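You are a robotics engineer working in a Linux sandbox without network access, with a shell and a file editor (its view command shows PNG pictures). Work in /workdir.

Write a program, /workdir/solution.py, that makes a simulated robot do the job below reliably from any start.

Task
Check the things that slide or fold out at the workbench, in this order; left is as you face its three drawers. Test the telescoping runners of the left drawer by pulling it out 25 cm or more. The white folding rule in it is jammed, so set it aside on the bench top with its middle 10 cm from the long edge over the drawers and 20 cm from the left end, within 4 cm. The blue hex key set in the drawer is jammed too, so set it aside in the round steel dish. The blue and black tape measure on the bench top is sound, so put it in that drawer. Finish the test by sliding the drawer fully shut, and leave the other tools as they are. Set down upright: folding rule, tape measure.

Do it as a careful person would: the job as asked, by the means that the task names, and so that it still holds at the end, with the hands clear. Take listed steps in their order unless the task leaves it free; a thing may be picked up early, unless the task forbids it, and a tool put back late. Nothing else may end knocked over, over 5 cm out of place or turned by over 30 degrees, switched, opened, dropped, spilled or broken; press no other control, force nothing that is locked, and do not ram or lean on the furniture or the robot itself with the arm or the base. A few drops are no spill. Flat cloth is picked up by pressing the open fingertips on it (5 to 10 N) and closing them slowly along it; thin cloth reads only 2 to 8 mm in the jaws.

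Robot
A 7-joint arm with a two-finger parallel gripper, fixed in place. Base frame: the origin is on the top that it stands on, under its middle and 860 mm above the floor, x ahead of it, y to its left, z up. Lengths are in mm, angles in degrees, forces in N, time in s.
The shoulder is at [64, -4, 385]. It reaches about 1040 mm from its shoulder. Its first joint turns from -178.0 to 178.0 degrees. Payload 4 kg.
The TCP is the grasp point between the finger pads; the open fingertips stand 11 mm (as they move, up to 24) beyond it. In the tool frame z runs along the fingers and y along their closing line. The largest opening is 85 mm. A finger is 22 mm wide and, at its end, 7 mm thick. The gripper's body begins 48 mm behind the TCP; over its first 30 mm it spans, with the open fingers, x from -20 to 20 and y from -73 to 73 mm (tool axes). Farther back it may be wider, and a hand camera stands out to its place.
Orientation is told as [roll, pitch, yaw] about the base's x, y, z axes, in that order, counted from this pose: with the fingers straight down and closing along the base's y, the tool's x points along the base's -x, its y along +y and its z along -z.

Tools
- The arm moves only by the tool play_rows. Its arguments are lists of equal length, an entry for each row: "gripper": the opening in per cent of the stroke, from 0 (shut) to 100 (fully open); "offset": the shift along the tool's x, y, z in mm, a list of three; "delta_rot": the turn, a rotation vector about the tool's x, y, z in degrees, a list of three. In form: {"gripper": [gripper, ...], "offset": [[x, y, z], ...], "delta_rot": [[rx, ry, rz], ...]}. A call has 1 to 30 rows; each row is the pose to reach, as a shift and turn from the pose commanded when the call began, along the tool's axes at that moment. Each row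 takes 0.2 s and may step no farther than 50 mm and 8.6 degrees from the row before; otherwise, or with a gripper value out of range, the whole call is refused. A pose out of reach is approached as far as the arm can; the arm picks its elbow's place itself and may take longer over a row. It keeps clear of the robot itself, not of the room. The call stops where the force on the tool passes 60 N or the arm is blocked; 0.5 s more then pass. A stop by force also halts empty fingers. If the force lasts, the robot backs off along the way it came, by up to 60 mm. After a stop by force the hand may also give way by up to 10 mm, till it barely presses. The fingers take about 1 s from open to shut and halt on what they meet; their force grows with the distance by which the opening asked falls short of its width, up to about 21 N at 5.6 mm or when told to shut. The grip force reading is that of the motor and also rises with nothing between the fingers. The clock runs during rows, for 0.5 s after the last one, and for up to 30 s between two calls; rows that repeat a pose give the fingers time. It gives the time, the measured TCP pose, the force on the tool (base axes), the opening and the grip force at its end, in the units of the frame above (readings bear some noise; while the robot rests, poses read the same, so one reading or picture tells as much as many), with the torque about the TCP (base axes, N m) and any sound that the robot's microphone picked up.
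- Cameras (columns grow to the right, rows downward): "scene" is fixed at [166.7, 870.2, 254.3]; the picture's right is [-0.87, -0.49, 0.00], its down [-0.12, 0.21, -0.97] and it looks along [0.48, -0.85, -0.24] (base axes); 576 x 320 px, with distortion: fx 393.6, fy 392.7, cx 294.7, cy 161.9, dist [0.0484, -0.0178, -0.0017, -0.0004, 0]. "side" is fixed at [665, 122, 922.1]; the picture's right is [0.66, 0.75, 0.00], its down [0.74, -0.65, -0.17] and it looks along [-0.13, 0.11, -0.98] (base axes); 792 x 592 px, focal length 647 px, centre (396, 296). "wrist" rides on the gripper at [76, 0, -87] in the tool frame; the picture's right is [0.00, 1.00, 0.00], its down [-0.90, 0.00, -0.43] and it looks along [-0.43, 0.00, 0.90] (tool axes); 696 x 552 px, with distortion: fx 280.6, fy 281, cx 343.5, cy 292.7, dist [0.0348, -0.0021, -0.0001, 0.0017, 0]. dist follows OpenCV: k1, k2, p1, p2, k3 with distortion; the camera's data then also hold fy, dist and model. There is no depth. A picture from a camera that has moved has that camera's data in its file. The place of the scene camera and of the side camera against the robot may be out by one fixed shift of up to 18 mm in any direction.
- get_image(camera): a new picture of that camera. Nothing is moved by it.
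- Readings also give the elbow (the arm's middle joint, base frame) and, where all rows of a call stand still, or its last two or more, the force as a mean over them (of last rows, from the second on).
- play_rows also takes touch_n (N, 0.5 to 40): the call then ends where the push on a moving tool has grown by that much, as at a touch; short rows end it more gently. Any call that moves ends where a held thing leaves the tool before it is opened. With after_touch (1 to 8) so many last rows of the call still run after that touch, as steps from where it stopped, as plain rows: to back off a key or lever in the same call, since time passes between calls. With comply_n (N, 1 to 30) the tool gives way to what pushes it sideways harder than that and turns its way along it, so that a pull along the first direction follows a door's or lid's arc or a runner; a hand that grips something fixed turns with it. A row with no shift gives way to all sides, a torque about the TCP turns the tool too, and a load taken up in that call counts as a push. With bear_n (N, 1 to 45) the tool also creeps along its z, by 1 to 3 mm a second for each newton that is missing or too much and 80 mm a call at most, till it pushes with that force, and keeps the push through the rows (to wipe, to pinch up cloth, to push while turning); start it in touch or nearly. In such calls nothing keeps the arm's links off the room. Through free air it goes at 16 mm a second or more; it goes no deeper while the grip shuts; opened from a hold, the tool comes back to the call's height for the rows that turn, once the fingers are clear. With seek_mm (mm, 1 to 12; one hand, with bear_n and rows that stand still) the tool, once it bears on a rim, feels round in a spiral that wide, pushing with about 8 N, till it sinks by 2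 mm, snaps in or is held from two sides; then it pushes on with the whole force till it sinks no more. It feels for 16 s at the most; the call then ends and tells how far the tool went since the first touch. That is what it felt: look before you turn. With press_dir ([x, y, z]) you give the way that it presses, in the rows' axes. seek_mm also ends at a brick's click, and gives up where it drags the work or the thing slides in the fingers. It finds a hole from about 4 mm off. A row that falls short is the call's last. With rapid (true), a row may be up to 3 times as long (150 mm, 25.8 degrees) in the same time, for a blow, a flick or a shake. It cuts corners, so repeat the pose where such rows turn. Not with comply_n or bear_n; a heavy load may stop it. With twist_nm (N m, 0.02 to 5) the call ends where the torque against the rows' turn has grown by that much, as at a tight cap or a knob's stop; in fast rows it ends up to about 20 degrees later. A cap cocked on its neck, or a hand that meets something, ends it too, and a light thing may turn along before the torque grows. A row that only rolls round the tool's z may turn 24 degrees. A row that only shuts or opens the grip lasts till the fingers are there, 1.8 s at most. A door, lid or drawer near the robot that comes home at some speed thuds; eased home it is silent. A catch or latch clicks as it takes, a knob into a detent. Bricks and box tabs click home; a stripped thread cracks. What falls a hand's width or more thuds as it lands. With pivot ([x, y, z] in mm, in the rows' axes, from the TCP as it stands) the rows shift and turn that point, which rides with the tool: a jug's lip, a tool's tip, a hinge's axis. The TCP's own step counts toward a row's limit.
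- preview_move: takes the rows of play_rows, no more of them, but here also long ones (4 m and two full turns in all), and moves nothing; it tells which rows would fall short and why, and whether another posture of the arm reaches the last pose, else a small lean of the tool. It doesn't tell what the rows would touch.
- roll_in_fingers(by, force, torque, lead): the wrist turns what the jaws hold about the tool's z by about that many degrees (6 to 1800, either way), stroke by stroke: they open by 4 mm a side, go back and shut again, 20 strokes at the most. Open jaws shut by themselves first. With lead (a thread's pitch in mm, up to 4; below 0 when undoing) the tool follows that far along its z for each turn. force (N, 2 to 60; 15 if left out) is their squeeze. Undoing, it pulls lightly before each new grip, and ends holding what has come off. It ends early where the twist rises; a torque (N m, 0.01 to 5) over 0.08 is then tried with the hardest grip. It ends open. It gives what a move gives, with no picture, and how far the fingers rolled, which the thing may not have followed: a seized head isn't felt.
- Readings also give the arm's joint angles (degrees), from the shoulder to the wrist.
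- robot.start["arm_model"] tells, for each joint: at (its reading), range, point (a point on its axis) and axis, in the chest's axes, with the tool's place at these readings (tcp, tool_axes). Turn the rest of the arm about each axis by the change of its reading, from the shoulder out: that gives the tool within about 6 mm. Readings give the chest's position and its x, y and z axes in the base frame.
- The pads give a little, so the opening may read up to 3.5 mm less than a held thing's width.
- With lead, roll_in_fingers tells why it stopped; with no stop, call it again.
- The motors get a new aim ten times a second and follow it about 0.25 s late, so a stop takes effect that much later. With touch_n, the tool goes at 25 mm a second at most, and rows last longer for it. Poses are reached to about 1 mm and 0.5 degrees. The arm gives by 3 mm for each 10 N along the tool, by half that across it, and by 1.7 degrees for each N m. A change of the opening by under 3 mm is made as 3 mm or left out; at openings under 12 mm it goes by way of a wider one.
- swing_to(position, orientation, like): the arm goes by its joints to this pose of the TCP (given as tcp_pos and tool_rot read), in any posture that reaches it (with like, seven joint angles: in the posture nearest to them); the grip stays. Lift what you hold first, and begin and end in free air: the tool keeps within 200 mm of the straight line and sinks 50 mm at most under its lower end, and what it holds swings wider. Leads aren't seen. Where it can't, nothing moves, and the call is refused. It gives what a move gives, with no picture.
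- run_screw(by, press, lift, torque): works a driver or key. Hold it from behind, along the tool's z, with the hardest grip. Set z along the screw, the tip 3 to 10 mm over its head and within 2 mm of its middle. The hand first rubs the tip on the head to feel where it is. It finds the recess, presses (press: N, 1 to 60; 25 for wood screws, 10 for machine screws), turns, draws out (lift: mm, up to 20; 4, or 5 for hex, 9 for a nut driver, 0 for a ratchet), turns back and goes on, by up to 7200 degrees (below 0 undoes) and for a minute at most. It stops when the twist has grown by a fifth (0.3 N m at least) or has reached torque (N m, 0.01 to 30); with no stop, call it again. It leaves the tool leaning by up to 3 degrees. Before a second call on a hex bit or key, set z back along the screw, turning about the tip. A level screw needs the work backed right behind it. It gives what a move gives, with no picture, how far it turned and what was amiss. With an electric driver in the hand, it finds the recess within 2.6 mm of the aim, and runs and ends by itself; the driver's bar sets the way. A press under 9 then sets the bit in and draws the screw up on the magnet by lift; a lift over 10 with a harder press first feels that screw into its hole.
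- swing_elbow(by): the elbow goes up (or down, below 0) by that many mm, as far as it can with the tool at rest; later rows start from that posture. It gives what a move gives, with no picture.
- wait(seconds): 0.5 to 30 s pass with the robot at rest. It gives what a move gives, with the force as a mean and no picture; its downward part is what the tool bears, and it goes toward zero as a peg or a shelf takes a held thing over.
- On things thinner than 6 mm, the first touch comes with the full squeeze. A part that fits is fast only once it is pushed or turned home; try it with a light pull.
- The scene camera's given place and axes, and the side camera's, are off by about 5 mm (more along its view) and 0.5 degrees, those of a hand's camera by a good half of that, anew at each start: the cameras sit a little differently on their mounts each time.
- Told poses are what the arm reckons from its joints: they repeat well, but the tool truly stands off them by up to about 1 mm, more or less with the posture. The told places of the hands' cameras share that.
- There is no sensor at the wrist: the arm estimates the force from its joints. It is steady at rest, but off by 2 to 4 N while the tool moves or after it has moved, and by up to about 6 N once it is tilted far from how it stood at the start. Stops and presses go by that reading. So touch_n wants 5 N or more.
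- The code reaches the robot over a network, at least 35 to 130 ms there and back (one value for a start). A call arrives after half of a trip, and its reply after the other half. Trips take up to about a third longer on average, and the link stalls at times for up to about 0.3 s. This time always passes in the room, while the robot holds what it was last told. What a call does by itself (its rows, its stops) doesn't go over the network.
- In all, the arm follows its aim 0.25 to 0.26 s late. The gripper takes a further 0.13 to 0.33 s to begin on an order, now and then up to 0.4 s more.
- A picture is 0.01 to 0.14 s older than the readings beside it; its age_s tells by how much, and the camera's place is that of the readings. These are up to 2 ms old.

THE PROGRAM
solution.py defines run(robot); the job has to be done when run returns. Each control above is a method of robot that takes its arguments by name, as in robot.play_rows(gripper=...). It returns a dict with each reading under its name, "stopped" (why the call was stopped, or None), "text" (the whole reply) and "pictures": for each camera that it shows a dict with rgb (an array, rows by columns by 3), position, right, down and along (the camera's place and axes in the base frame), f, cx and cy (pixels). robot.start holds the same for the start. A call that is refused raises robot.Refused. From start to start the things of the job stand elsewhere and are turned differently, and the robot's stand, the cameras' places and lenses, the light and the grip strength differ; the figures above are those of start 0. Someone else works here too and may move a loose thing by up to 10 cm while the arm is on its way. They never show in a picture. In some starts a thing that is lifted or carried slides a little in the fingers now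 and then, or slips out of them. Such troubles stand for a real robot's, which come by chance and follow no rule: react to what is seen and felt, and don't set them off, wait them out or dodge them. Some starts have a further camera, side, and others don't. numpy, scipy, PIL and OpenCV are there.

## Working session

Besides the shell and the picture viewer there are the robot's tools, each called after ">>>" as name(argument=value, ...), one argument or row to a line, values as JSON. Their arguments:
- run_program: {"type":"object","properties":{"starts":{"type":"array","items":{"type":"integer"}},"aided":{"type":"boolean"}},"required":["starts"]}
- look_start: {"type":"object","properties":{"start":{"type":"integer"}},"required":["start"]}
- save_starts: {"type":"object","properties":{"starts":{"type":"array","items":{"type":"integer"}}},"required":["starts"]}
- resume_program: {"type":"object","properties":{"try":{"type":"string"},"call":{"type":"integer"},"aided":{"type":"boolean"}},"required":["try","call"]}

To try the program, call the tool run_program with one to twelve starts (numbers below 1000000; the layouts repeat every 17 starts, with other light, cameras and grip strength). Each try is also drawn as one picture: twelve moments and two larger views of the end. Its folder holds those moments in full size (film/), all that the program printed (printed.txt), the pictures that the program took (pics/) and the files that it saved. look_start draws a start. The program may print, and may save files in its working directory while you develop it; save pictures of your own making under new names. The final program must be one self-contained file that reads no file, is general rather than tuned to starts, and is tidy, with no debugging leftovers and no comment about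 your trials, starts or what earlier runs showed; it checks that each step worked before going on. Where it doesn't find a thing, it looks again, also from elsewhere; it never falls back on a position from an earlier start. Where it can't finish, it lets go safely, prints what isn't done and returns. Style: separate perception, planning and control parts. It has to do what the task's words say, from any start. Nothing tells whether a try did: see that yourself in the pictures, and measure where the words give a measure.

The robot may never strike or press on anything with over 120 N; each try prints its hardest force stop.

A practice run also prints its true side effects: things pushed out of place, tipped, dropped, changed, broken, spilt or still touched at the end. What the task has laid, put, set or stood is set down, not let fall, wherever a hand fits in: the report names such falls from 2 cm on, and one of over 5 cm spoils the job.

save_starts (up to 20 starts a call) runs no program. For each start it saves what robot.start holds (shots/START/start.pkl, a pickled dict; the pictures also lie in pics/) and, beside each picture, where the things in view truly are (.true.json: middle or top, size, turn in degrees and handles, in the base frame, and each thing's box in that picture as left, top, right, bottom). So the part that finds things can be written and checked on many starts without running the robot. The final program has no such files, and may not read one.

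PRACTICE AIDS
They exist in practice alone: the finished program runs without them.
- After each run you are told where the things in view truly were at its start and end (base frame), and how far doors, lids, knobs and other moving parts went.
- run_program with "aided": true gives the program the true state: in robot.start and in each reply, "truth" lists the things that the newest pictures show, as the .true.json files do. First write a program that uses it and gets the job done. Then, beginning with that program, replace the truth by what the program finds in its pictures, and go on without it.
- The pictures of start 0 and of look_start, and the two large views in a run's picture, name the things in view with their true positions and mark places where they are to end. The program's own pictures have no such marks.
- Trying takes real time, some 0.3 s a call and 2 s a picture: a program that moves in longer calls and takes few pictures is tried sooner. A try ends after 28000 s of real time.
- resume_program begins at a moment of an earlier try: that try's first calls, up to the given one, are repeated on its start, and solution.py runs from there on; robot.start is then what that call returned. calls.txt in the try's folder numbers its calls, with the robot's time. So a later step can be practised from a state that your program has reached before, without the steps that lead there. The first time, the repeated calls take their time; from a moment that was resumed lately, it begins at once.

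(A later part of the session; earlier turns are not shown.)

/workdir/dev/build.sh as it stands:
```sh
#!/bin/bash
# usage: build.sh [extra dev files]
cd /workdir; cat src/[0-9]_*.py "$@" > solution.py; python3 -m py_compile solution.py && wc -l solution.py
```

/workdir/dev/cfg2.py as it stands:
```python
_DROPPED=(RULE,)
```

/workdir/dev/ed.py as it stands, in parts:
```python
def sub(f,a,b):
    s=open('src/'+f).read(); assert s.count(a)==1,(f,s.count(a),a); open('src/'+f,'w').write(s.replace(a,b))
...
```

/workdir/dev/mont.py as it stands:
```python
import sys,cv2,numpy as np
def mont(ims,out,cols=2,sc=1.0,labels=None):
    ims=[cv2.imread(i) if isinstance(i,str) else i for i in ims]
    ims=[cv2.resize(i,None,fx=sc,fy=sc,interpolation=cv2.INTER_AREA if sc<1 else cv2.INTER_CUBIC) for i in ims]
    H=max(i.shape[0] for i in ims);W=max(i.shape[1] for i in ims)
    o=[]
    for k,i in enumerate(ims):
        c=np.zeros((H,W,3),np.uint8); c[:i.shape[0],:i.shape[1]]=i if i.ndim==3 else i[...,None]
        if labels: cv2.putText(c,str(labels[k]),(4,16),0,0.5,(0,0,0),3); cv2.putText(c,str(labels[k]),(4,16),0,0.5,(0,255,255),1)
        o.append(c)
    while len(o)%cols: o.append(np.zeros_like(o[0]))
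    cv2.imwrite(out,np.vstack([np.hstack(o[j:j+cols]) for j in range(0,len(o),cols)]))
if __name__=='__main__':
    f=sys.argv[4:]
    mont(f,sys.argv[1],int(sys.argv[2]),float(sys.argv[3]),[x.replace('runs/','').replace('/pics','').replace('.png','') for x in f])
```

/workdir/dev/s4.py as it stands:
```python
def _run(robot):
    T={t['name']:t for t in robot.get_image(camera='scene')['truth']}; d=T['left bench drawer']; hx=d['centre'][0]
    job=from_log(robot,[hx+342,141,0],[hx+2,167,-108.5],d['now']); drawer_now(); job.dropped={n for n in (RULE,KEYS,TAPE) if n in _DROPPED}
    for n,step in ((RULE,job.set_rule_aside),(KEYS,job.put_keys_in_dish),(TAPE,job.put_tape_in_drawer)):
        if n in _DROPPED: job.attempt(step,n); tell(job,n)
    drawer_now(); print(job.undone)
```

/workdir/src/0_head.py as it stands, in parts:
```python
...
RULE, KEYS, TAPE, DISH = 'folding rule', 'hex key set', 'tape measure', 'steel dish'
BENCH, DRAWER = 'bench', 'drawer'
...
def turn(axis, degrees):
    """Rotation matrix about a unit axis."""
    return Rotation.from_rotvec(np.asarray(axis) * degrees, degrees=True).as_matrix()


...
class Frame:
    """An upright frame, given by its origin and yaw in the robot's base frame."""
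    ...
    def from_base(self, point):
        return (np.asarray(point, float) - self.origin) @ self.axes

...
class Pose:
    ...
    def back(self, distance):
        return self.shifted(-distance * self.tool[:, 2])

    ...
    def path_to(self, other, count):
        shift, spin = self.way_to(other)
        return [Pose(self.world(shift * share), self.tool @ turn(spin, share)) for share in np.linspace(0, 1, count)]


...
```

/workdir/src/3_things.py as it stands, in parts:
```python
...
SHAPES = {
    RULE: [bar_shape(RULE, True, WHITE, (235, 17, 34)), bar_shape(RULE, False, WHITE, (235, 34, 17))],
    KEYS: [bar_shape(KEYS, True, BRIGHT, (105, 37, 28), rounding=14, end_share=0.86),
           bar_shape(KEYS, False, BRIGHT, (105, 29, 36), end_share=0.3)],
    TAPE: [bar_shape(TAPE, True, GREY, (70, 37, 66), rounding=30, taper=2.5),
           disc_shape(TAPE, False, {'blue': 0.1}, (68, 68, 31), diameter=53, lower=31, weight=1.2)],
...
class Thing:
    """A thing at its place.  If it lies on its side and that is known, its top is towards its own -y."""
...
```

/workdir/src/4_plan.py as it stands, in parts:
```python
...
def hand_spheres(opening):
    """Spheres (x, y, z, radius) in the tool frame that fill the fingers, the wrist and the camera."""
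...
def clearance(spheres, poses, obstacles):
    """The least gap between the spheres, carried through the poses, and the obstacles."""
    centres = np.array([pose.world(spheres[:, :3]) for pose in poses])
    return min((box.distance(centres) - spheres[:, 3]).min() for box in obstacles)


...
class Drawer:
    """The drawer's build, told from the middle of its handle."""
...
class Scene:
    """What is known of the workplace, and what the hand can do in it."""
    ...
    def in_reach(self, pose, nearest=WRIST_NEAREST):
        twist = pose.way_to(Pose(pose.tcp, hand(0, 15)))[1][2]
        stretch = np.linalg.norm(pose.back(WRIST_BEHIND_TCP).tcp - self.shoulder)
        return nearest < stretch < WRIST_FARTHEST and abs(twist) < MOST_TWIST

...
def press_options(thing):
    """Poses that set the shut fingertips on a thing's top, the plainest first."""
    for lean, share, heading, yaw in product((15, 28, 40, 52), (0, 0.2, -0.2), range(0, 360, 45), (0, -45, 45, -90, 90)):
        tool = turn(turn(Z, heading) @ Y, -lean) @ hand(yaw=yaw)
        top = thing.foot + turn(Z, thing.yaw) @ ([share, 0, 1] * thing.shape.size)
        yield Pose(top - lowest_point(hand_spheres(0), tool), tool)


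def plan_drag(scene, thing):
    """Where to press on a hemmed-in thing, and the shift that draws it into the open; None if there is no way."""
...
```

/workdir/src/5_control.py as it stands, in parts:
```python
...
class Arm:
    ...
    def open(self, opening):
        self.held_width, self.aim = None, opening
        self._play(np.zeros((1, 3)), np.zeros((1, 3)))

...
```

```bash
cd /workdir && cat src/4_plan.py; cat dev/hooks.py dev/scen.py dev/inject.py dev/cfg.py
```

```text
# ---------------------------------------------------------------------------------------------
# Planning
# ---------------------------------------------------------------------------------------------

CAMERA = np.array([76.0, 0, -87])
SHOULDER = np.array([60.0, 0, 385])
WRIST_BEHIND_TCP, MOST_TWIST = 310, 125
WRIST_NEAREST, WRIST_EASY, WRIST_FARTHEST = 270, 330, 715
FULLY_OPEN = 85.0
RULE_GOAL = np.array([-200.0, -100, 0])
DISH_FLOOR = 14
TIGHT_GAP, PLAIN_GAP, WIDE_GAP = 1, 4, 8
TIP_GAP, MOST_SLIDE = 7, 30
OVERHANG = 72
STAGED_YAW = {RULE: -90, TAPE: 180}


def hand(roll=0.0, pitch=0.0, yaw=0.0):
    """Tool axes with the fingers down and the camera towards +x, then leant and turned.

    Roll leans the hand towards +y and pitch towards -x.  At a pitch of 25 the camera looks straight down.
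    """
    return turn(Z, yaw) @ turn(X, -roll) @ turn(Y, -pitch) @ np.diag([1.0, -1, -1])


@cache
def hand_spheres(opening):
    """Spheres (x, y, z, radius) in the tool frame that fill the fingers, the wrist and the camera."""
    spheres = [(0, 0, -z, 46) for z in range(110, 330, 30)]
    spheres += [(x, y, -82, 19) for x, y in product((-18, 18), (-22, 22))]
    spheres += [(*turn(Z, angle) @ [41, 0, -97], 10) for angle in range(0, 360, 30)]
    spheres += [(x, side * y, z, 26) for x, y, z in ((70, 20, -105), (45, 30, -150)) for side in (1, -1)]
    for (start, end, radius, breadth), side in product(finger_links(opening), (1, -1)):
        for (y, z), x in product(np.linspace(start, end, 4), (radius - breadth, breadth - radius)):
            spheres.append((x, side * y, z, radius))
    return np.array(spheres)


def clearance(spheres, poses, obstacles):
    """The least gap between the spheres, carried through the poses, and the obstacles."""
    centres = np.array([pose.world(spheres[:, :3]) for pose in poses])
    return min((box.distance(centres) - spheres[:, 3]).min() for box in obstacles)


@dataclass
class Drawer:
    """The drawer's build, told from the middle of its handle."""
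    shut_handle: np.ndarray
    travel: float = 0.0
    FRONT_THICKNESS = 18
    HANDLE_THICKNESS = 10

    @property
    def handle(self):
        return self.shut_handle + Y * self.travel

    def walls(self):
        spans = [((-217, -57, -60), (217, -39, 58)), ((-217, -380, -60), (-203, -57, 56)),
                 ((203, -380, -60), (217, -57, 56))]
        return [Box.between(self.handle + low, self.handle + high) for low, high in spans]

    def floor(self):
        low, high = self.handle + [-192, -365, -52], self.handle + [192, -65, -52]
        return Surface(DRAWER, low[:2], high[:2], low[2], (BENCH_TOP, *self.walls()))

    def by_handle(self, travel):
        """The grip on the handle, slanted so that the hand clears the bench's edge and the drawer's front."""
        roll = np.interp(travel, (0, 130), (47, 40))
        return Pose(self.shut_handle + [-28, travel, 0], hand(roll, 45)).back(3)

    def by_front(self, travel):
        """The grip on the upper edge of the front, for where the handle is too far out to reach."""
        return Pose(self.shut_handle + [-110, travel - 48, 58], hand(0, 15))


BENCH_TOP = Box.between((-1500, -750, -46), (0, 0, 0))


class Scene:
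    """What is known of the workplace, and what the hand can do in it."""

    def __init__(self, frame):
        self.shoulder = frame.from_base(SHOULDER)
        self.drawer = None
        self.things = {}
        self.clutter = {}

    def note(self, thing):
        """Take in a sighting.  Clutter that was seen in its very place was the thing itself."""
        self.things[thing.shape.name] = thing
        self.clutter[thing.on] = [box for box in self.clutter.get(thing.on, []) if thing.box.distance(box.centre) > 8]

    def surfaces(self, name):
        """Where the named thing may be lying."""
        found = {BENCH: Surface(BENCH, np.array([-720.0, -350]), np.array([-10.0, -10]), 0.0)}
        if name != DISH and self.drawer and self.drawer.travel > 200:
            found[DRAWER] = self.drawer.floor()
        if name == KEYS and DISH in self.things:
            middle = self.things[DISH].foot[:2]
            found[DISH] = Surface(DISH, middle - 20, middle + 20, DISH_FLOOR)
        return found

    def obstacles(self, *but):
        parts = {name: [thing.box] for name, thing in self.things.items()}
        parts.update({BENCH: [BENCH_TOP], 'walls': self.drawer.walls() if self.drawer else [],
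                      'clutter': [box for boxes in self.clutter.values() for box in boxes]})
        return [box for name, boxes in parts.items() if name not in but for box in boxes]

    def in_reach(self, pose, nearest=WRIST_NEAREST):
        twist = pose.way_to(Pose(pose.tcp, hand(0, 15)))[1][2]
        stretch = np.linalg.norm(pose.back(WRIST_BEHIND_TCP).tcp - self.shoulder)
        return nearest < stretch < WRIST_FARTHEST and abs(twist) < MOST_TWIST

    def viewpoint(self, point, height):
        """A free pose from which the camera looks down on the point from about that height.

        For a point in the drawer it keeps far enough out to see under the bench's edge.
        """
        tcp = point + Z * height - 25 * X - hand(0, 25) @ CAMERA
        if point[2] < 0:
            tcp[1] = max(tcp[1], 120)
        shifts = sorted(product((0, 40, -40, 80, -80, 120), (0,), range(0, 200, 20)), key=np.linalg.norm)
        for shift, pitch in product(shifts, (25, 15, 35, 5, 45)):
            pose = Pose(tcp + shift, hand(0, pitch))
            if self.in_reach(pose, WRIST_EASY) and clearance(hand_spheres(FULLY_OPEN), [pose], self.obstacles()) > 25:
                return pose
        return Pose(self.shoulder + [550, 0, -100], hand(0, 25))

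    def side_view(self, point, side):
        """A pose from which the camera looks at the point aslant, from -x or from +x."""
        if side < 0:
            return self.viewpoint(point - 100 * X, 180)
        return Pose(point + [30, 0, 80], hand(0, 5))

    def lookouts(self, surfaces):
        """Viewpoints over the surfaces: first one for the whole of each, then closer ones."""
        surfaces = [surface for surface in surfaces if surface.name != DISH]
        poses = [self.viewpoint(surface.middle, 360) for surface in surfaces]
        for surface, (x, y) in product(surfaces, ((-1, 1), (-1, -1), (1, -1), (1, 1))):
            poses.append(self.viewpoint(surface.middle + np.append(surface.high - surface.low, 0) * [x, y, 0] / 4, 300))
        return poses

    def route(self, start, goal, grasp=None):
        """Up, across and down between two poses, no higher than the hand and its load need.

        A wide turn goes by way of the plain pose of the hand, so that the wrist never winds up.
        """
        spheres, gap = (grasp.spheres(), MOST_SLIDE) if grasp else (hand_spheres(FULLY_OPEN), 15)
        obstacles, lowest = self.obstacles(), max(start.tcp[2], goal.tcp[2])
        stations = [start, goal]
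        if np.linalg.norm(start.way_to(goal)[1]) > 100:
            stations.insert(1, Pose((start.tcp + goal.tcp) / 2, hand(0, 15)))
        for z in np.arange(lowest, max(lowest, 200) + 1, 5):
            way = [pose.at_height(z) for pose in stations]
            if all(clearance(spheres, a.path_to(b, 25), obstacles) >= gap for a, b in zip(way, way[1:])):
                break
        return way + [goal]


@dataclass(eq=False)
class Grasp:
    """A way to hold a thing: the hand's pitch and twist, and the grasp point, in the thing's own axes."""
    shape: Shape
    pitch: float
    offset: tuple
    opening: float
    twist: float = 0.0

    @property
    def width(self):
        return self.shape.size[0 if self.twist else 1]

    def pose(self, centre, yaw, roll=0.0):
        axes = turn(Z, yaw) @ turn(X, -roll)
        return Pose(centre + axes @ self.offset, axes @ hand(0, self.pitch, self.twist))

    def standing(self, foot, yaw):
        return self.pose(foot + Z * self.shape.size[2] / 2, yaw)

    def load(self):
        """Points of the held thing, in the tool frame."""
        pose = self.pose(np.zeros(3), 0)
        return (Box(np.zeros(3), self.shape.size).points((13, 2, 2)) - pose.tcp) @ pose.tool

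    def spheres(self, opening=None):
        """The hand together with the held thing."""
        load = self.load()
        return np.vstack([hand_spheres(opening or self.width), np.c_[load, np.zeros(len(load))]])


@dataclass(eq=False)
class Pick:
    thing: Thing
    grasp: Grasp
    yaw: float
    roll: float

    @property
    def pose(self):
        return self.grasp.pose(self.thing.box.centre, self.yaw, self.roll)

    @property
    def rights(self):
        """Whether it turns a lying thing upright."""
        return self.grasp.shape is not self.thing.shape


def lowest_point(spheres, tool):
    """The middle of the lowest part of the hand, told from the grasp point."""
    bottoms = spheres[:, :3] @ tool.T - spheres[:, 3:] * Z
    return bottoms[bottoms[:, 2] < bottoms[:, 2].min() + 0.5].mean(axis=0)


def grip_height(shape, tool):
    """How far above a thing's middle to grip it, so that the fingertips stay clear of its support."""
    depth = -lowest_point(hand_spheres(shape.size[1]), tool)[2]
    return max(depth + TIP_GAP, 0.63 * shape.size[2]) - shape.size[2] / 2


def pick_options(thing):
    """Ways to take a thing from above, the plainest first."""
    shape, options = thing.shape, []
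    length, width, height = shape.size
    rolls = (0, 2, -2, 4, -4, 6, -6, 9, -9, 12, -12, 16, -16, 20, -20, 25, -25, 30, -30, 35, -35)
    rolls = [roll for roll in rolls if width * abs(np.sin(np.radians(roll))) < height - TIP_GAP - 3]
    yaws = wrap(thing.yaw + np.arange(0, 360, 90 if shape.round else 180))
    swing = 0 if shape.upright else STAGED_YAW.get(shape.name, thing.yaw) - thing.yaw
    for roll, pitch in product(rolls, (15, 5, 25, -5, 35, 45, -20, -35, -50)):
        above = grip_height(shape, hand(roll, pitch)) / np.cos(np.radians(roll))
        for yaw, share, spare in product(yaws, (0, 0.15, -0.15), (28, 16)):
            grasp = Grasp(shape, pitch, (share * length, 0, above), min(width + spare, FULLY_OPEN))
            twist = max(abs(yaw), abs(wrap(yaw + swing)))
            cost = abs(roll) + abs(pitch - 15) / 5 + (twist / 50) ** 2 + 50 * abs(share) + (28 - spare) / 2
            options.append((cost, Pick(thing, grasp, yaw, roll)))
    return [pick for _, pick in sorted(options, key=lambda option: option[0])]


def righting_options(thing):
    """Ways to take a thing that lies on its side on the bench, so that it stands once the hand is level.

    The tape measure is taken by its two ends, the rule by the part that juts out over the bench's edge.
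    """
    name, grasps = thing.shape.name, []
    if thing.shape.upright or thing.on != BENCH or name not in STAGED_YAW:
        return []
    upright, askew = SHAPES[name][0], abs(wrap(thing.yaw - STAGED_YAW[name]))
    if name == TAPE and askew < 35 and thing.foot[1] < -38:
        grasps = [Grasp(upright, pitch, (0, 9, 3), FULLY_OPEN, twist=90) for pitch in (-25, -35)]
    elif name == RULE and askew < 20:
        along = thing.foot[1] - OVERHANG / 2
        grasps = [Grasp(upright, pitch, (along, 0, grip_height(upright, hand(0, pitch))), 45)
                  for pitch in (45, 50, 55) if -95 < along < 0]
    return [Pick(thing, grasp, thing.yaw, -90) for grasp in grasps]


def plan_pick(scene, options, gap=PLAIN_GAP):
    """The first option that the arm reaches and that leaves the hand that gap; None if there is none."""
    for pick in options:
        pose, thing = pick.pose, pick.thing
        obstacles = scene.obstacles(thing.shape.name, *([DISH] if thing.on == DISH else []))
        approach = [pose.back(distance) for distance in (0, 15, 30, 50, 75, 100, 140)]
        if (scene.in_reach(pose) and scene.in_reach(approach[-1])
                and clearance(hand_spheres(pick.grasp.opening), approach, obstacles) >= gap):
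            return pick
    return None


def press_options(thing):
    """Poses that set the shut fingertips on a thing's top, the plainest first."""
    for lean, share, heading, yaw in product((15, 28, 40, 52), (0, 0.2, -0.2), range(0, 360, 45), (0, -45, 45, -90, 90)):
        tool = turn(turn(Z, heading) @ Y, -lean) @ hand(yaw=yaw)
        top = thing.foot + turn(Z, thing.yaw) @ ([share, 0, 1] * thing.shape.size)
        yield Pose(top - lowest_point(hand_spheres(0), tool), tool)


def plan_drag(scene, thing):
    """Where to press on a hemmed-in thing, and the shift that draws it into the open; None if there is no way."""
    obstacles, spheres = scene.obstacles(thing.shape.name, thing.on), hand_spheres(0)
    points, surface = thing.box.points((9, 2, 2)), scene.surfaces(thing.shape.name)[thing.on]
    room = {press: min(clearance(spheres, press.back(120).path_to(press, 7), obstacles), 5)
            for press in press_options(thing) if scene.in_reach(press)}
    presses = sorted((press for press in room if room[press] > -2), key=room.get, reverse=True)

    def gap(shift):
        return min(box.distance(points + shift).min() for box in obstacles)

    for distance, heading in product((45, 65, 90), (270, 90, 0, 180, 225, 315, 45, 135)):
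        shift = distance * turn(Z, heading) @ X
        moved = replace(thing, foot=thing.foot + shift)
        if (surface.holds(moved.foot) and gap(shift) > 4 and gap(shift / 2) > min(gap(0), 3) - 1
                and plan_pick(scene, pick_options(moved)[:300], WIDE_GAP)):
            for press in presses:
                if clearance(spheres, press.path_to(press.shifted(shift), 4), obstacles) > room[press] - 1:
                    return press, shift
    return None


def plan_levelling(scene, pick):
    """Poses that lift the thing just off its support and level it where it has room to rise."""
    thing, grasp, yaw = pick.thing, pick.grasp, pick.yaw
    obstacles, spheres = scene.obstacles(thing.on), grasp.spheres()
    lifted = pick.pose.shifted(6 * Z)
    if pick.rights:
        obstacles.append(BENCH_TOP)
        if not all(map(scene.in_reach, lifted.path_to(grasp.standing(thing.foot, yaw), 5))):
            yaw = -grasp.twist
    shifts = sorted(product(range(-96, 97, 8), repeat=2), key=np.linalg.norm)
    for rise, shift in product((40, 80, 120) if pick.rights else (8, 40, 80, 120), shifts):
        level = grasp.standing(thing.foot + [*shift, rise], yaw)
        if (clearance(spheres, [level.shifted(Z * z) for z in range(0, 200, 20)], obstacles) >= 6
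                and clearance(spheres, lifted.at_height(level.tcp[2]).path_to(level, 9), obstacles) >= 0):
            return [lifted, level] if rise == 8 else [lifted.at_height(level.tcp[2]), level]
    return [lifted, lifted.back(140), Pose(lifted.back(140).tcp, grasp.standing(thing.foot, yaw).tool)]


def plan_spot(scene, grasp, on, spots, ideal, room):
    """Of the (foot, yaw) spots, the one nearest the ideal place with up to that much room; None if none is free."""
    obstacles, spheres = scene.obstacles(on), grasp.spheres(grasp.opening)
    best, least_cost = None, np.inf
    for foot, yaw in spots:
        pose = grasp.standing(foot, yaw)
        gap = clearance(spheres, [pose.shifted(Z * z) for z in range(0, 200, 40)], obstacles)
        cost = 0.2 * np.linalg.norm(foot - ideal) + 0.1 * abs(wrap(yaw + grasp.twist)) - min(gap, room)
        if gap > 3 and cost < least_cost and scene.in_reach(pose):
            best, least_cost = Thing(grasp.shape, foot, yaw, on), cost
    return best


def plan_staging(scene, pick):
    """A place at the bench's edge to lay a thing that lies on its side, turned so that it can be righted."""
    shape = pick.thing.shape
    wanted = STAGED_YAW[shape.name]
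    yaw = np.clip(wrap(pick.yaw + wanted - pick.thing.yaw), -110, 110)
    feet = [np.array([x, OVERHANG - SHAPES[RULE][0].size[0] / 2, 0]) for x in range(-700, -100, 20)]
    spots = [(foot, yaw) for foot in feet if plan_pick(scene, righting_options(Thing(shape, foot, wanted, BENCH)))]
    return plan_spot(scene, pick.grasp, BENCH, spots, RULE_GOAL, room=30)


def plan_refuge(scene, grasp):
    """A free place on the bench for a held thing that can't be brought to its goal."""
    spots = [(np.array([x, y, 0]), -grasp.twist) for x, y in product(range(-640, -100, 40), (-60, -110, -160))]
    return plan_spot(scene, grasp, BENCH, spots, RULE_GOAL - 100 * X, room=40)


def plan_goal(scene, pick):
    """Where and how the held thing is to be set down; None if there is no room."""
    grasp, name = pick.grasp, pick.grasp.shape.name
    if name == KEYS:
        foot = scene.things[DISH].foot + Z * DISH_FLOOR
        return plan_spot(scene, grasp, DISH, [(foot, yaw) for yaw in (0, 45, -45, 90, -90)], foot, room=10)
    if not grasp.shape.upright:
        return plan_staging(scene, pick)
    if name == RULE:
        shifts = [shift for shift in product(range(-21, 22, 7), repeat=2) if np.linalg.norm(shift) < 23]
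        spots = [(RULE_GOAL + [*shift, 0], yaw) for shift, yaw in product(shifts, (0, 15, -15, 30, -30, 45, -45))]
        return plan_spot(scene, grasp, BENCH, spots, RULE_GOAL, room=15)
    floor = scene.drawer.floor()
    spots = list(product(floor.grid(20).reshape(-1, 3), np.array([0, 90, -90]) - grasp.twist))
    return plan_spot(scene, grasp, DRAWER, spots, floor.middle, room=45)


def at_goal(thing):
    name = thing.shape.name
    if name == RULE:
        return thing.shape.upright and np.linalg.norm(thing.foot - RULE_GOAL) < 32
    return thing.on == DISH if name == KEYS else thing.shape.upright and thing.on == DRAWER


# ==== dev hooks ====
import json as _json, time as _time, traceback as _tb
_LOG=[]; _ST={'n':0,'truth':{}, 'job':None}
_NM={RULE:'folding rule',KEYS:'hex key set',TAPE:'tape measure',DISH:'steel parts dish'}
def _r(a,n=1): return np.round(np.asarray(a,float),n).tolist()
class _Spy:
    def __init__(s,r): s.r=r; s.start=r.start; s.Refused=r.Refused; s.last=r.start; s.note(r.start)
    def note(s,l):
        for t in l.get('truth',[]):
            k=_ST['truth'].get(t['name']); job=_ST['job']
            held=job and job.grasp and _NM[job.grasp.shape.name]==t['name']
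            if k and 'size' in t and 'centre' in t and not held and not k.get('held') and t['centre'][2]>-60 and k['centre'][2]>-60:
                if np.linalg.norm(np.array(t['centre'])-k['centre'])>15: _LOG.append(f"MOVED {t['name']} {k['centre']} -> {t['centre']} {t['yaw']} {t['tilt']}")
            _ST['truth'][t['name']]=dict(t,held=held)
    def __getattr__(s,name):
        f=getattr(s.r,name)
        def call(**kw):
            l=f(**kw); s.note(l)
            who='>'.join(x.name for x in _tb.extract_stack()[:-1] if x.name not in('_play','_line','run','_run','attempt','<module>','call','w','_run_code','_run_module_as_main','main'))[-40:]
            if name=='get_image' and 'wrist' in l['pictures']:
                c=l['pictures']['wrist']; _ST['n']+=1; fn=f"v{_ST['n']:02d}"
                cv2.imwrite(fn+'.png',c['rgb'][:,:,::-1])
                d={k:(v.tolist() if hasattr(v,'tolist') else v) for k,v in c.items() if k!='rgb'}
                d.update(truth=l.get('truth',[]),tcp=s.last['tcp_pos'],rot=s.last['tool_rot'],opening=s.last['opening'],who=who)
                _json.dump(d,open(fn+'.json','w')); _LOG.append(f'PIC {fn} {who}')
            elif 'tcp_pos' in l:
                s.last=l; snd=[x for x in l['text'].split('\n') if 'heard' in x]
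                _LOG.append(f"{l['time_s']} {who} {l['tcp_pos']} {l['tool_rot']} F{l['ft_force']} op {l['opening']} q{_r(l['joint angles'],0)} {(l['stopped'] or '')[:90]} {snd or ''}{' SHORT' if 'out of reach' in l['text'] else ''}")
            return l
        return call
def _wrap(name,show):
    f=globals()[name]
    def w(*a,**k):
        t0=_time.process_time(); n=len(_LOG); r=f(*a,**k); del _LOG[n:]; _LOG.append(f'  {name} {show(r,*a)} [{_time.process_time()-t0:.1f}s]'); return r
    globals()[name]=w
def _show_thing(t,view,name,*a):
    tr=_ST['truth'].get(_NM[name]); trs=tr and (tr['centre'],tr['yaw'],tr['tilt'])
    if not t: return f'{name} NONE true {trs}'
    c=_ST['job'].arm.frame.to_base(t.box.centre)
    return f"{name} on {t.on} up={t.shape.upright} {_r(c,0)} yaw {t.yaw:.0f} score {t.score:.2f} true {trs}"+(f" ERR {np.linalg.norm((c-tr['centre'])[:2]):.0f}" if tr else '')
_wrap('find_thing',_show_thing)
_wrap('find_bench',lambda r,*a:r and (_r(r.origin),round(r.yaw,2)))
_wrap('find_handle',lambda r,*a:r is not None and _r(_ST['job'].arm.frame.to_base(r)))
_wrap('find_clutter',lambda r,*a:[(_r(b.centre,0),_r(b.size,0)) for b in r])
_wrap('plan_pick',lambda p,*a:p and dict(gap=a[2:],roll=p.roll,yaw=round(p.yaw),pitch=p.grasp.pitch,off=_r(p.grasp.offset,0),op=p.grasp.opening))
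_wrap('print_contrast',lambda r,*a:round(float(r),4))
_wrap('tape_yaw',lambda r,*a:r)
_wrap('plan_levelling',lambda r,*a:[_r(p.tcp,0) for p in r])
_wrap('plan_goal',lambda t,*a:t and (_r(t.foot,0),t.yaw))
_init=Job.__init__
def _job_init(s,robot): _init(s,robot); _ST['job']=s
Job.__init__=_job_init
_run=run
def run(robot):
    try: _run(_Spy(robot))
    finally:
        open('log.txt','w').write('\n'.join(_LOG))
        print('slips',sum('left the tool' in l for l in _LOG),'pics',_ST['n'],[l for l in _LOG if l.startswith('MOVED')])
_wrap('plan_drag',lambda r,*a:r and (_r(r[0].tool[:,2],2),_r(r[0].tool[:,0],1),_r(r[1],0)))

# ==== scenario helper ====
def make_job(robot, origin, yaw, handle, travel):
    job=Job(robot); fr=Frame(np.array(origin,float),yaw); job.arm.frame=fr; job.scene=Scene(fr)
    job.scene.drawer=Drawer(fr.from_base(handle),travel); job.shut_views=-340
    job.arm.aim=job.arm.opening
    return job
def tell(job,name):
    t=_ST['truth'].get(_NM[name]); print(name,t and (t['centre'],t['yaw'],t['tilt']))
def from_log(robot,origin,handle,travel):
    job=make_job(robot,origin,0.,handle,travel); job.arm.move(job.arm.pose.at_height(max(job.arm.pose.tcp[2],120)))
    job.survey(BENCH,(DISH,TAPE,RULE)); job.survey(DRAWER,[n for n in (RULE,KEYS,TAPE) if n not in job.scene.things]); return job
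def drawer_now(): print('drawer',_ST['truth']['left bench drawer']['now'])

# ==== drop injection ====
import random as _rnd
_INJ={}
_move=Arm.move
def _inj_move(s,*poses,**k):
    job=_ST['job']
    if 'rng' not in _INJ:
        r=_INJ['rng']=_rnd.Random(int(abs(s.robot.start['tcp_pos'][0]*10+s.robot.start['tcp_pos'][1]*1000))+_SEED); _INJ['todo']=set(_DROP)
    r=_INJ['rng']
    if job.grasp and job.grasp.shape.name in _INJ['todo'] and k.get('speed')==110 and len(poses)>=2:
        name=job.grasp.shape.name; _INJ['todo'].discard(name)
        f=r.choice([0,0,0.2,0.8,1]) if name!=TAPE else r.choice([0.1,0.8,1,1])
        p=Pose(poses[0].tcp*(1-f)+poses[-1].tcp*f,poses[0].tool); _move(s,poses[0],p,**k)
        a=r.choice([-1,1])*r.uniform(*_TILT)
        _move(s,Pose(p.tcp+15*Z,p.tool@turn(X,a)),**k)
        w=s.held_width; s.open(w+14); s.open(w+14); _move(s,Pose(p.tcp+15*Z,p.tool)); s.open(0)
        _LOG.append(f'  INJECT {name} f={f} tilt {a:.0f}'); raise Slipped
    return _move(s,*poses,**k)
Arm.move=_inj_move
_DROP=(RULE,KEYS,TAPE);_SEED=5;_TILT=(15,35)
```

>>> resume_program(
  try="027_start54",
  call=53,
  aided=true,
)

```text
start 54: the program ran to its end; ended at 254 s after 97 calls; force stops 0; side effects: none; picture: runs/029_start54/film.png
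truly, at the start (base frame, mm): left bench drawer middle [680.0, -66.0, -130.0], slid to 0.0 (shut 0.0, open 330.0); workbench top [220.0, -245.0, 0.0], turned 180.0 degrees; steel parts dish middle [570.0, 0.0, 21.0], turned 180.0 degrees; tape measure middle [730.0, -80.0, 33.0], turned 180.0 degrees
truly, at the end (base frame, mm): left bench drawer middle [680.0, 235.0, -130.0], slid to 300.7 (shut 0.0, open 330.0); folding rule middle [822.0, 40.0, 17.0], turned 0.0 degrees; workbench top [220.0, -245.0, 0.0], turned 180.0 degrees; hex key set middle [550.0, 336.0, -147.0], turned 180.0 degrees; steel parts dish middle [570.0, 0.0, 21.0], turned 180.0 degrees; tape measure middle [730.0, -80.0, 33.0], turned 180.0 degrees; left drawer of the workbench top [680.0, 246.0, -161.0], turned 180.0 degrees; perch foot with nails middle [810.0, -280.0, 34.0], turned -90.0 degrees; pliers middle [769.0, 228.0, -153.0], turned 180.0 degrees; perch foot with screws middle [940.0, -280.0, 34.0], turned -90.0 degrees; marking pencil middle [531.0, -300.0, 4.0], turned 176.0 degrees
truly, parts that move: left bench drawer slides from 0 (shut) to 330 (open) mm: 0 at the start, 0 to 300.8 on the way, 300.7 at the end; drill direction switch slides from 0 (shut) to 8 (open) mm: 0 at the start, 0 to 0 on the way, 0 at the end; drill chuck turns from 0 (shut) to 360 (open) degrees: 0 at the start, 0 to 0 on the way, 0 at the end; drill trigger slides from 0 (shut) to 8 (open) mm: -0 at the start, -0 to -0 on the way, -0 at the end; right nail slides from 0 (shut) to 24 (open) mm: 0 at the start, 0 to 0 on the way, 0 at the end; left nail slides from 0 (shut) to 24 (open) mm: 0 at the start, 0 to 0 on the way, 0 at the end
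drawer 300.7
folding rule ([822.0, 40.0, 17.0], 0.0, 0)
drawer 300.7
{}
slips 0 pics 15 []
```

```bash
cd /workdir && cat dev/hi.sh; dev/hi.sh 029_start54 | cut -c1-220 | head -50; echo "_DROPPED=(KEYS,)" > dev/cfg2.py; dev/build.sh dev/hooks.py dev/scen.py dev/s4.py dev/cfg2.py
```

```text
#!/bin/bash
# high-level log
grep -E "^  |^MOVED|left the tool|heard|close_on|stopped" runs/$1/log.txt | grep -v -E "land>feel|find_clutter|plan_levelling" | sed -E -e 's/q\[[^]]*\]//' -e 's/, /,/g' -e 's/np.float64//g' -e 's/\.0\b//g' -e "s/'//g" -e 's/^([0-9.]+) [^ ]*>([a-z_]+>[a-z_]+) /\1 \2 /' -e 's/: the force on the tool changed.*/ TOUCH/' -e 's/ \[[0-9.]+s\]$//' -e 's/find_thing //' | cut -c1-140 | tail -n +${2:-1}
  steel dish on bench up=True [572,-1,21] yaw 0 score 0.85 true ([570,0,21],180,0) ERR 3
  tape measure on bench up=True [728,-78,33] yaw 7 score 0.74 true ([730,-80,33],180,1) ERR 3
  folding rule NONE true ([736,388,-152],-178,90)
  folding rule NONE true ([736,388,-152],-178,90)
  hex key set on drawer up=True [548,336,-146] yaw 0 score 0.94 true ([550,336,-147],180,0) ERR 2
  folding rule on drawer up=False [734,394,-152] yaw 2 score 0.69 true ([736,388,-152],-178,90) ERR 6
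  folding rule on drawer up=False [734,390,-152] yaw 2 score 0.81 true ([736,388,-152],-178,90) ERR 3
  plan_pick None
  plan_drag ([0.33,0.33,-0.88],[0.1,-0.9,-0.3],[-0,-45,0])
  folding rule on drawer up=False [737,348,-152] yaw 2 score 0.96 true ([737,346,-152],-178,90) ERR 2
  folding rule on drawer up=False [737,347,-152] yaw 2 score 0.96 true ([737,346,-152],-178,90) ERR 1
  plan_pick {gap: (4,),roll: -6,yaw: 2,pitch: 15,off: [0,0,25],op: (62)}
  folding rule on drawer up=False [736,347,-152] yaw 2 score 0.85 true ([737,346,-152],-178,90) ERR 2
147.6 close_on>open [737.2,344.2,-126.3] [-6,14.9,-179.7] F[-0.4,-1.2,0.2] op 34.5   
  plan_goal ([-280,-46,0],(-89.99999999999999))
  folding rule on bench up=False [741,96,8] yaw 90 score 0.92 true ([741,94,9],90,90) ERR 2
  print_contrast 0.0024
  print_contrast 0.0181
  plan_pick {gap: (4,),roll: 0,yaw: 90,pitch: 15,off: [0,0,23],op: (62)}
  folding rule on bench up=False [740,95,8] yaw -90 score 0.96 true ([741,94,9],90,90) ERR 2
191.4 close_on>open [741.1,95.2,31.1] [-0.1,15.1,-90.2] F[0.6,-0.4,0.8] op 33.9   
  plan_goal ([-280,-46,0],(-90))
  folding rule on bench up=False [742,98,8] yaw -90 score 0.91 true ([742,97,9],-90,90) ERR 1
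  print_contrast 0.0265
  print_contrast 0.0024
  plan_pick {gap: (4,),roll: -90,yaw: -90,pitch: 45,off: [-79,0,14],op: 45}
232.2 close_on>open [728.3,177.6,9.3] [-90,-0.4,45.1] F[3.4,1.3,2.3] op 17.1   
  plan_goal ([-200,-100,0],0)
  folding rule on bench up=True [822,40,17] yaw 0 score 0.98 true ([822,40,17],0,0) ERR 0
1431 solution.py
```

>>> resume_program(
  try="027_start37",
  call=102,
  aided=true,
)

```text
start 37: the program ran to its end; ended at 262 s after 61 calls; force stops 0; side effects: none; picture: runs/030_start37/film.png
truly, at the start (base frame, mm): left bench drawer middle [680.0, -66.0, -130.0], slid to 0.0 (shut 0.0, open 330.0); steel parts dish middle [570.0, 0.0, 21.0], turned 180.0 degrees; tape measure middle [730.0, -80.0, 33.0], turned 180.0 degrees; short perch rail middle [310.0, -185.0, 19.0], turned -179.0 degrees
truly, at the end (base frame, mm): left bench drawer middle [680.0, 236.0, -130.0], slid to 302.4 (shut 0.0, open 330.0); folding rule middle [820.0, 39.0, 17.0], turned -180.0 degrees; workbench top [220.0, -245.0, 0.0], turned 180.0 degrees; hex key set middle [570.0, 0.0, 32.0], turned -180.0 degrees; steel parts dish middle [570.0, 0.0, 21.0], turned 180.0 degrees; tape measure middle [730.0, -80.0, 33.0], turned 180.0 degrees; left drawer of the workbench top [680.0, 247.0, -161.0], turned 180.0 degrees; short perch rail middle [310.0, -185.0, 19.0], turned -179.0 degrees; marking pencil middle [531.0, -300.0, 4.0], turned 176.0 degrees; sanding block middle [320.0, -335.0, 15.0], turned 174.0 degrees; middle bench drawer middle [220.0, -66.0, -130.0], slid to 0.0 (shut 0.0, open 330.0); perch foot with nails middle [810.0, -280.0, 34.0], turned -90.0 degrees
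truly, parts that move: left bench drawer slides from 0 (shut) to 330 (open) mm: 0 at the start, 0 to 303.1 on the way, 302.4 at the end; middle bench drawer slides from 0 (shut) to 330 (open) mm: 0 at the start, 0 to 0 on the way, 0 at the end; right nail slides from 0 (shut) to 24 (open) mm: 0 at the start, 0 to 0 on the way, 0 at the end; left nail slides from 0 (shut) to 24 (open) mm: 0 at the start, 0 to 0 on the way, 0 at the end
drawer 302.4
hex key set ([570.0, 0.0, 32.0], -180.0, 90)
drawer 302.4
{}
slips 0 pics 13 []
```

```bash
cd /workdir && dev/hi.sh 030_start37 | cut -c1-220 | head -30; echo "_DROPPED=(TAPE,)" > dev/cfg2.py; dev/build.sh dev/hooks.py dev/scen.py dev/s4.py dev/cfg2.py
```

```text
  steel dish on bench up=True [570,-1,21] yaw 0 score 0.89 true ([570,0,21],180,0) ERR 1
  tape measure on bench up=True [728,-78,33] yaw 5 score 0.93 true ([730,-80,33],180,1) ERR 3
  folding rule on bench up=True [818,40,17] yaw 0 score 0.92 true ([820,39,17],-180,0) ERR 2
  hex key set NONE true ([558,396,-143],-179,90)
  steel dish on bench up=True [568,0,21] yaw 0 score 0.95 true ([570,0,21],180,0) ERR 2
  hex key set NONE true ([558,396,-143],-179,90)
  hex key set on drawer up=False [596,405,-142] yaw -83 score 0.71 true ([558,396,-143],-179,90) ERR 39
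  hex key set on drawer up=False [558,397,-142] yaw 1 score 0.71 true ([558,396,-143],-179,90) ERR 1
  plan_pick None
  plan_drag ([0,0.64,-0.77],[1,-0,0],[-0,-45,0])
  steel dish on bench up=True [568,1,21] yaw 0 score 0.96 true ([570,0,21],180,0) ERR 2
  hex key set on drawer up=False [558,352,-142] yaw 3 score 0.99 true ([559,351,-143],-176,90) ERR 1
  hex key set on drawer up=False [558,352,-142] yaw 4 score 0.99 true ([559,351,-143],-176,90) ERR 2
  plan_pick {gap: (4,),roll: -9,yaw: 4,pitch: 15,off: [0,0,17],op: (57)}
  hex key set on drawer up=False [557,351,-142] yaw 5 score 0.99 true ([559,351,-143],-176,90) ERR 2
240.9 close_on>open [558.2,348.7,-125.1] [-9.2,14.6,-178.3] F[0.4,1.1,2.3] op 28   
  plan_goal ([-454,-140,14],0)
  steel dish on bench up=True [567,0,21] yaw 0 score 0.84 true ([570,0,21],180,0) ERR 3
  steel dish on bench up=True [568,0,21] yaw 0 score 0.98 true ([570,0,21],180,0) ERR 2
  hex key set on steel dish up=False [568,1,32] yaw 0 score 0.83 true ([570,0,32],-180,90) ERR 2
1431 solution.py
```

>>> resume_program(
  try="018_start21",
  call=124,
  aided=true,
)

```text
start 21: the program ran to its end; ended at 213 s after 16 calls; force stops 0; side effects: tape tipped; tape was dropped, not set down; tape measure was let fall 27 cm into its place; picture: runs/031_start21/film.png
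truly, at the start (base frame, mm): left bench drawer middle [630.0, -66.0, -130.0], slid to 0.0 (shut 0.0, open 330.0); steel parts dish middle [520.0, 0.0, 21.0], turned 180.0 degrees; tape measure middle [680.0, -80.0, 33.0], turned 180.0 degrees; marking pencil middle [481.0, -300.0, 4.0], turned 176.0 degrees; drill chuck middle [519.0, -442.0, 165.0], turned to 0.0 degrees (shut 0.0, open 360.0); drill direction switch middle [617.0, -424.0, 140.0], slid to 0.0 (shut 0.0, open 8.0); short perch rail middle [260.0, -185.0, 19.0], turned -179.0 degrees; drill trigger middle [588.0, -432.0, 121.0], slid to -0.0 (shut 0.0, open 8.0); cordless drill middle [604.0, -430.0, 96.0], turned -172.0 degrees; perch foot with nails middle [760.0, -280.0, 34.0], turned -90.0 degrees; sanding block middle [270.0, -335.0, 15.0], turned 174.0 degrees
truly, at the end (base frame, mm): left bench drawer middle [630.0, 229.0, -130.0], slid to 295.7 (shut 0.0, open 330.0); folding rule middle [768.0, 38.0, 17.0], turned -180.0 degrees; hex key set middle [518.0, -1.0, 28.0], turned -180.0 degrees; steel parts dish middle [520.0, 0.0, 21.0], turned 180.0 degrees; tape measure middle [586.0, 120.0, -145.0], turned 145.0 degrees; left drawer of the workbench top [630.0, 240.0, -161.0], turned 180.0 degrees; pliers middle [719.0, 223.0, -153.0], turned 180.0 degrees
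truly, parts that move: left bench drawer slides from 0 (shut) to 330 (open) mm: 0 at the start, 0 to 295.7 on the way, 295.7 at the end; drill chuck turns from 0 (shut) to 360 (open) degrees: 0 at the start, 0 to 0 on the way, 0 at the end; drill direction switch slides from 0 (shut) to 8 (open) mm: 0 at the start, 0 to 0 on the way, 0 at the end; drill trigger slides from 0 (shut) to 8 (open) mm: -0 at the start, -0 to -0 on the way, -0 at the end; right nail slides from 0 (shut) to 24 (open) mm: 0 at the start, 0 to 0 on the way, 0 at the end; left nail slides from 0 (shut) to 24 (open) mm: 0 at the start, 0 to 0 on the way, 0 at the end
drawer 295.7
tape measure ([586.0, 120.0, -145.0], 145.0, 90)
drawer 295.7
{'tape measure': Unfinished('there is no room to grip the tape measure')}
slips 0 pics 5 []
```

```bash
cd /workdir && dev/hi.sh 031_start21 | cut -c1-220 | head -30; ls runs/031_start21; cat dev/t19.py | head -50; cat dev/off.py
```

```text
  steel dish on bench up=True [524,-1,21] yaw 0 score 0.95 true ([520,0,21],180,0) ERR 4
  tape measure NONE true ([586,120,-145],145,90)
  folding rule on bench up=True [771,40,17] yaw 0 score 0.94 true ([768,38,17],-180,0) ERR 4
  hex key set NONE true ([518,-1,28],-180,0)
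  tape measure on drawer up=True [591,129,-128] yaw -36 score 0.71 true ([586,120,-145],145,90) ERR 10
  tape measure on drawer up=False [590,116,-145] yaw 0 score 1.16 true ([586,120,-145],145,90) ERR 6
  tape measure on drawer up=False [590,115,-145] yaw 0 score 1.16 true ([586,120,-145],145,90) ERR 6
  tape_yaw 55.36476442905081
  plan_pick None
  plan_drag None
  plan_pick None
calls.txt
film
film.png
log.txt
pics
printed.txt
solution.py
v01.json
v01.png
v02.json
v02.png
v03.json
v03.png
v04.json
v04.png
v05.json
v05.png
exec(open('dev/off.py').read())
import pickle
data=pickle.load(open('dev/flat_tapes.pkl','rb'))
print([round(wrap(tape_yaw(loadv(f),Thing(SHAPES[TAPE][1],foot,0,'x'))-(yaw if f[5:16] in('018_start25','018_start28','018_start31') else yaw-180))) for f,foot,yaw in data])
import sys,glob,json,os,time; sys.path.insert(0,'dev')
from mont import mont
for f in sorted(glob.glob('src/[0-4]_*.py')): exec(compile(open(f).read(),f,'exec'))
R0=np.diag([-1.,1,-1])
def loadv(f,frame=None):
    frame=frame or Frame()
    d=json.load(open(f[:-4]+'.json')); d['rgb']=cv2.imread(f)[:,:,::-1].copy()
    R=frame.axes.T@Rotation.from_euler('xyz',d['rot'],degrees=True).as_matrix()@R0
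    v=View(d,frame,Pose(frame.from_base(d['tcp']),R),d['opening']); v.rgb=d['rgb']; v.truth={t['name']:t for t in d.get('truth',[])}; v.f=f; v.d=d
    return v
def cmap(a,lo,hi):
    o=cv2.applyColorMap(np.clip((np.nan_to_num(a)-lo)/(hi-lo)*255,0,255).astype(np.uint8),cv2.COLORMAP_TURBO); o[~np.isfinite(a)]=0; return o
def hx_of(d):
    for f in sorted(glob.glob(d+'/v*.json')):
        for t in json.load(open(f)).get('truth',[]):
            if t['name']=='left bench drawer': return t['handles'][0][0]
RUNS=sorted(d for d in glob.glob('runs/*') if glob.glob(d+'/v*_survey.png') and int(d[5:8])>=6)
```

```bash
cd /workdir && cat > dev/t20.py <<'E'
exec(open('dev/off.py').read())
for hx in (580,630,680):
  for y in (135,115,95):
    fr=Frame(np.array([hx+342.,141,0]),0.); sc=Scene(fr); sc.drawer=Drawer(fr.from_base([hx+2,167,-108.5]),295.7)
    t=Thing(SHAPES[TAPE][1],fr.from_base([hx-40,y,-160.5]),55.,DRAWER); sc.things[TAPE]=t
    t0=time.time(); r=plan_drag(sc,t)
    obstacles, spheres = sc.obstacles(TAPE, DRAWER), hand_spheres(0)
    room = {press: clearance(spheres, press.back(120).path_to(press, 7), obstacles) for press in press_options(t) if sc.in_reach(press)}
    b=max(room,key=room.get)
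    print(hx,y,r and (r[0].tool[:,2].round(2),r[0].tool[:,0].round(1),r[1].round()),len(room),round(room[b],1),b.tool[:,2].round(2),b.tool[:,0].round(1),round(time.time()-t0,1))
E
python3 dev/t20.py
```

```text
580 135 (array([-0.  , -0.47, -0.88]), array([ 0. ,  0.9, -0.5]), array([ 0., 45.,  0.])) 405 31.8 [-0.   -0.79 -0.62] [ 0.  -0.6  0.8] 0.6
580 115 (array([-0.  , -0.64, -0.77]), array([ 0. ,  0.8, -0.6]), array([ 0., 65.,  0.])) 409 26.9 [-0.   -0.79 -0.62] [ 0.   0.6 -0.8] 1.5
580 95 (array([-0.  , -0.79, -0.62]), array([ 0. ,  0.6, -0.8]), array([ 0., 90.,  0.])) 410 11.4 [-0.   -0.79 -0.62] [ 0.   0.6 -0.8] 1.7
630 135 (array([-0.  , -0.47, -0.88]), array([ 0. ,  0.9, -0.5]), array([ 0., 45.,  0.])) 360 28.4 [-0.   -0.64 -0.77] [ 0.   0.8 -0.6] 0.5
630 115 (array([-0.  , -0.64, -0.77]), array([ 0. ,  0.8, -0.6]), array([ 0., 65.,  0.])) 367 20.2 [-0.   -0.79 -0.62] [ 0.   0.6 -0.8] 1.4
630 95 (array([-0.  , -0.79, -0.62]), array([ 0. ,  0.6, -0.8]), array([ 0., 90.,  0.])) 376 0.2 [-0.   -0.79 -0.62] [ 0.   0.6 -0.8] 1.6
680 135 (array([-0.  , -0.47, -0.88]), array([ 0. ,  0.9, -0.5]), array([ 0., 45.,  0.])) 325 15.9 [ 0.56 -0.56 -0.62] [ 0.2  0.8 -0.6] 0.5
680 115 (array([ 0.56, -0.56, -0.62]), array([ 0.2,  0.8, -0.6]), array([ 0., 65.,  0.])) 330 2.2 [ 0.56 -0.56 -0.62] [ 0.2  0.8 -0.6] 1.3
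680 95 None 335 -7.4 [-0.   -0.64 -0.77] [ 0.  -0.8  0.6] 1.8
```

```bash
cd /workdir && grep -E "find_clutter|plan_" runs/031_start21/log.txt | sed -e 's/np.float64//g' | cut -c1-400; python3 - <<'E'
import sys; sys.path.insert(0,'dev')
import cv2,numpy as np
a=[cv2.imread(f'runs/031_start21/v0{i}.png') for i in (2,3)]
cv2.imwrite('view/a.png',np.hstack(a))
E
```

```text
  find_clutter [] [0.0s]
  find_clutter [([-247.0, 77.0, -150.0], [60.0, 174.0, 20.0])] [0.0s]
  plan_pick None [1.5s]
  plan_drag None [3.1s]
  plan_pick None [1.5s]
```

View /workdir/view/a.png

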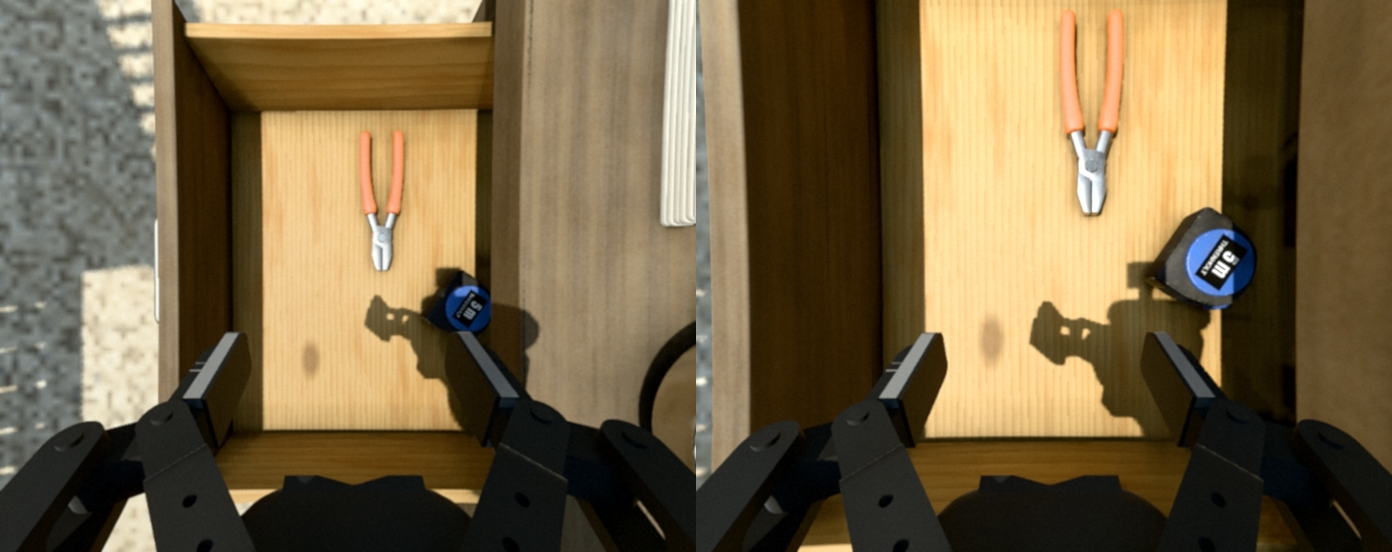

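```bash
cd /workdir && cat dev/ed.py && python3 - <<'E'
import sys; sys.path.insert(0,'dev')
from ed import *
sub('src/4_plan.py',"""    for distance, heading in product((45, 65, 90), (270, 90, 0, 180, 225, 315, 45, 135)):
""","""    for distance, askew, heading in product((45, 65, 90, 120), (0, 25, -25, 45), (270, 90, 0, 180)):
""")
sub('src/4_plan.py',"shift = distance * turn(Z, heading) @ X","shift = distance * turn(Z, heading + askew) @ X")
sub('src/4_plan.py',"""    for lean, share, heading, yaw in product((15, 28, 40, 52), (0, 0.2, -0.2), range(0, 360, 45), (0, -45, 45, -90, 90)):
""","""    leans, yaws = (15, 28, 40, 52), (0, -45, 45, -90, 90)
    for lean, share, heading, yaw in product(leans, (0, 0.2, -0.2), range(0, 360, 45), yaws):
""")
E
dev/build.sh dev/hooks.py dev/scen.py dev/s4.py dev/cfg2.py
```

```text
def sub(f,a,b):
    s=open('src/'+f).read(); assert s.count(a)==1,(f,s.count(a),a); open('src/'+f,'w').write(s.replace(a,b))
def between(f,a,b,new):
    s=open('src/'+f).read(); i=s.index(a); j=s.index(b,i) if b else len(s); open('src/'+f,'w').write(s[:i]+new+s[j:])
1431 solution.pyTraceback (most recent call last):
  File "<stdin>", line 3, in <module>
  File "/workdir/dev/ed.py", line 2, in sub
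    s=open('src/'+f).read(); assert s.count(a)==1,(f,s.count(a),a); open('src/'+f,'w').write(s.replace(a,b))
      ~~~~^^^^^^^^^^
FileNotFoundError: [Errno 2] No such file or directory: 'src/src/4_plan.py'
```

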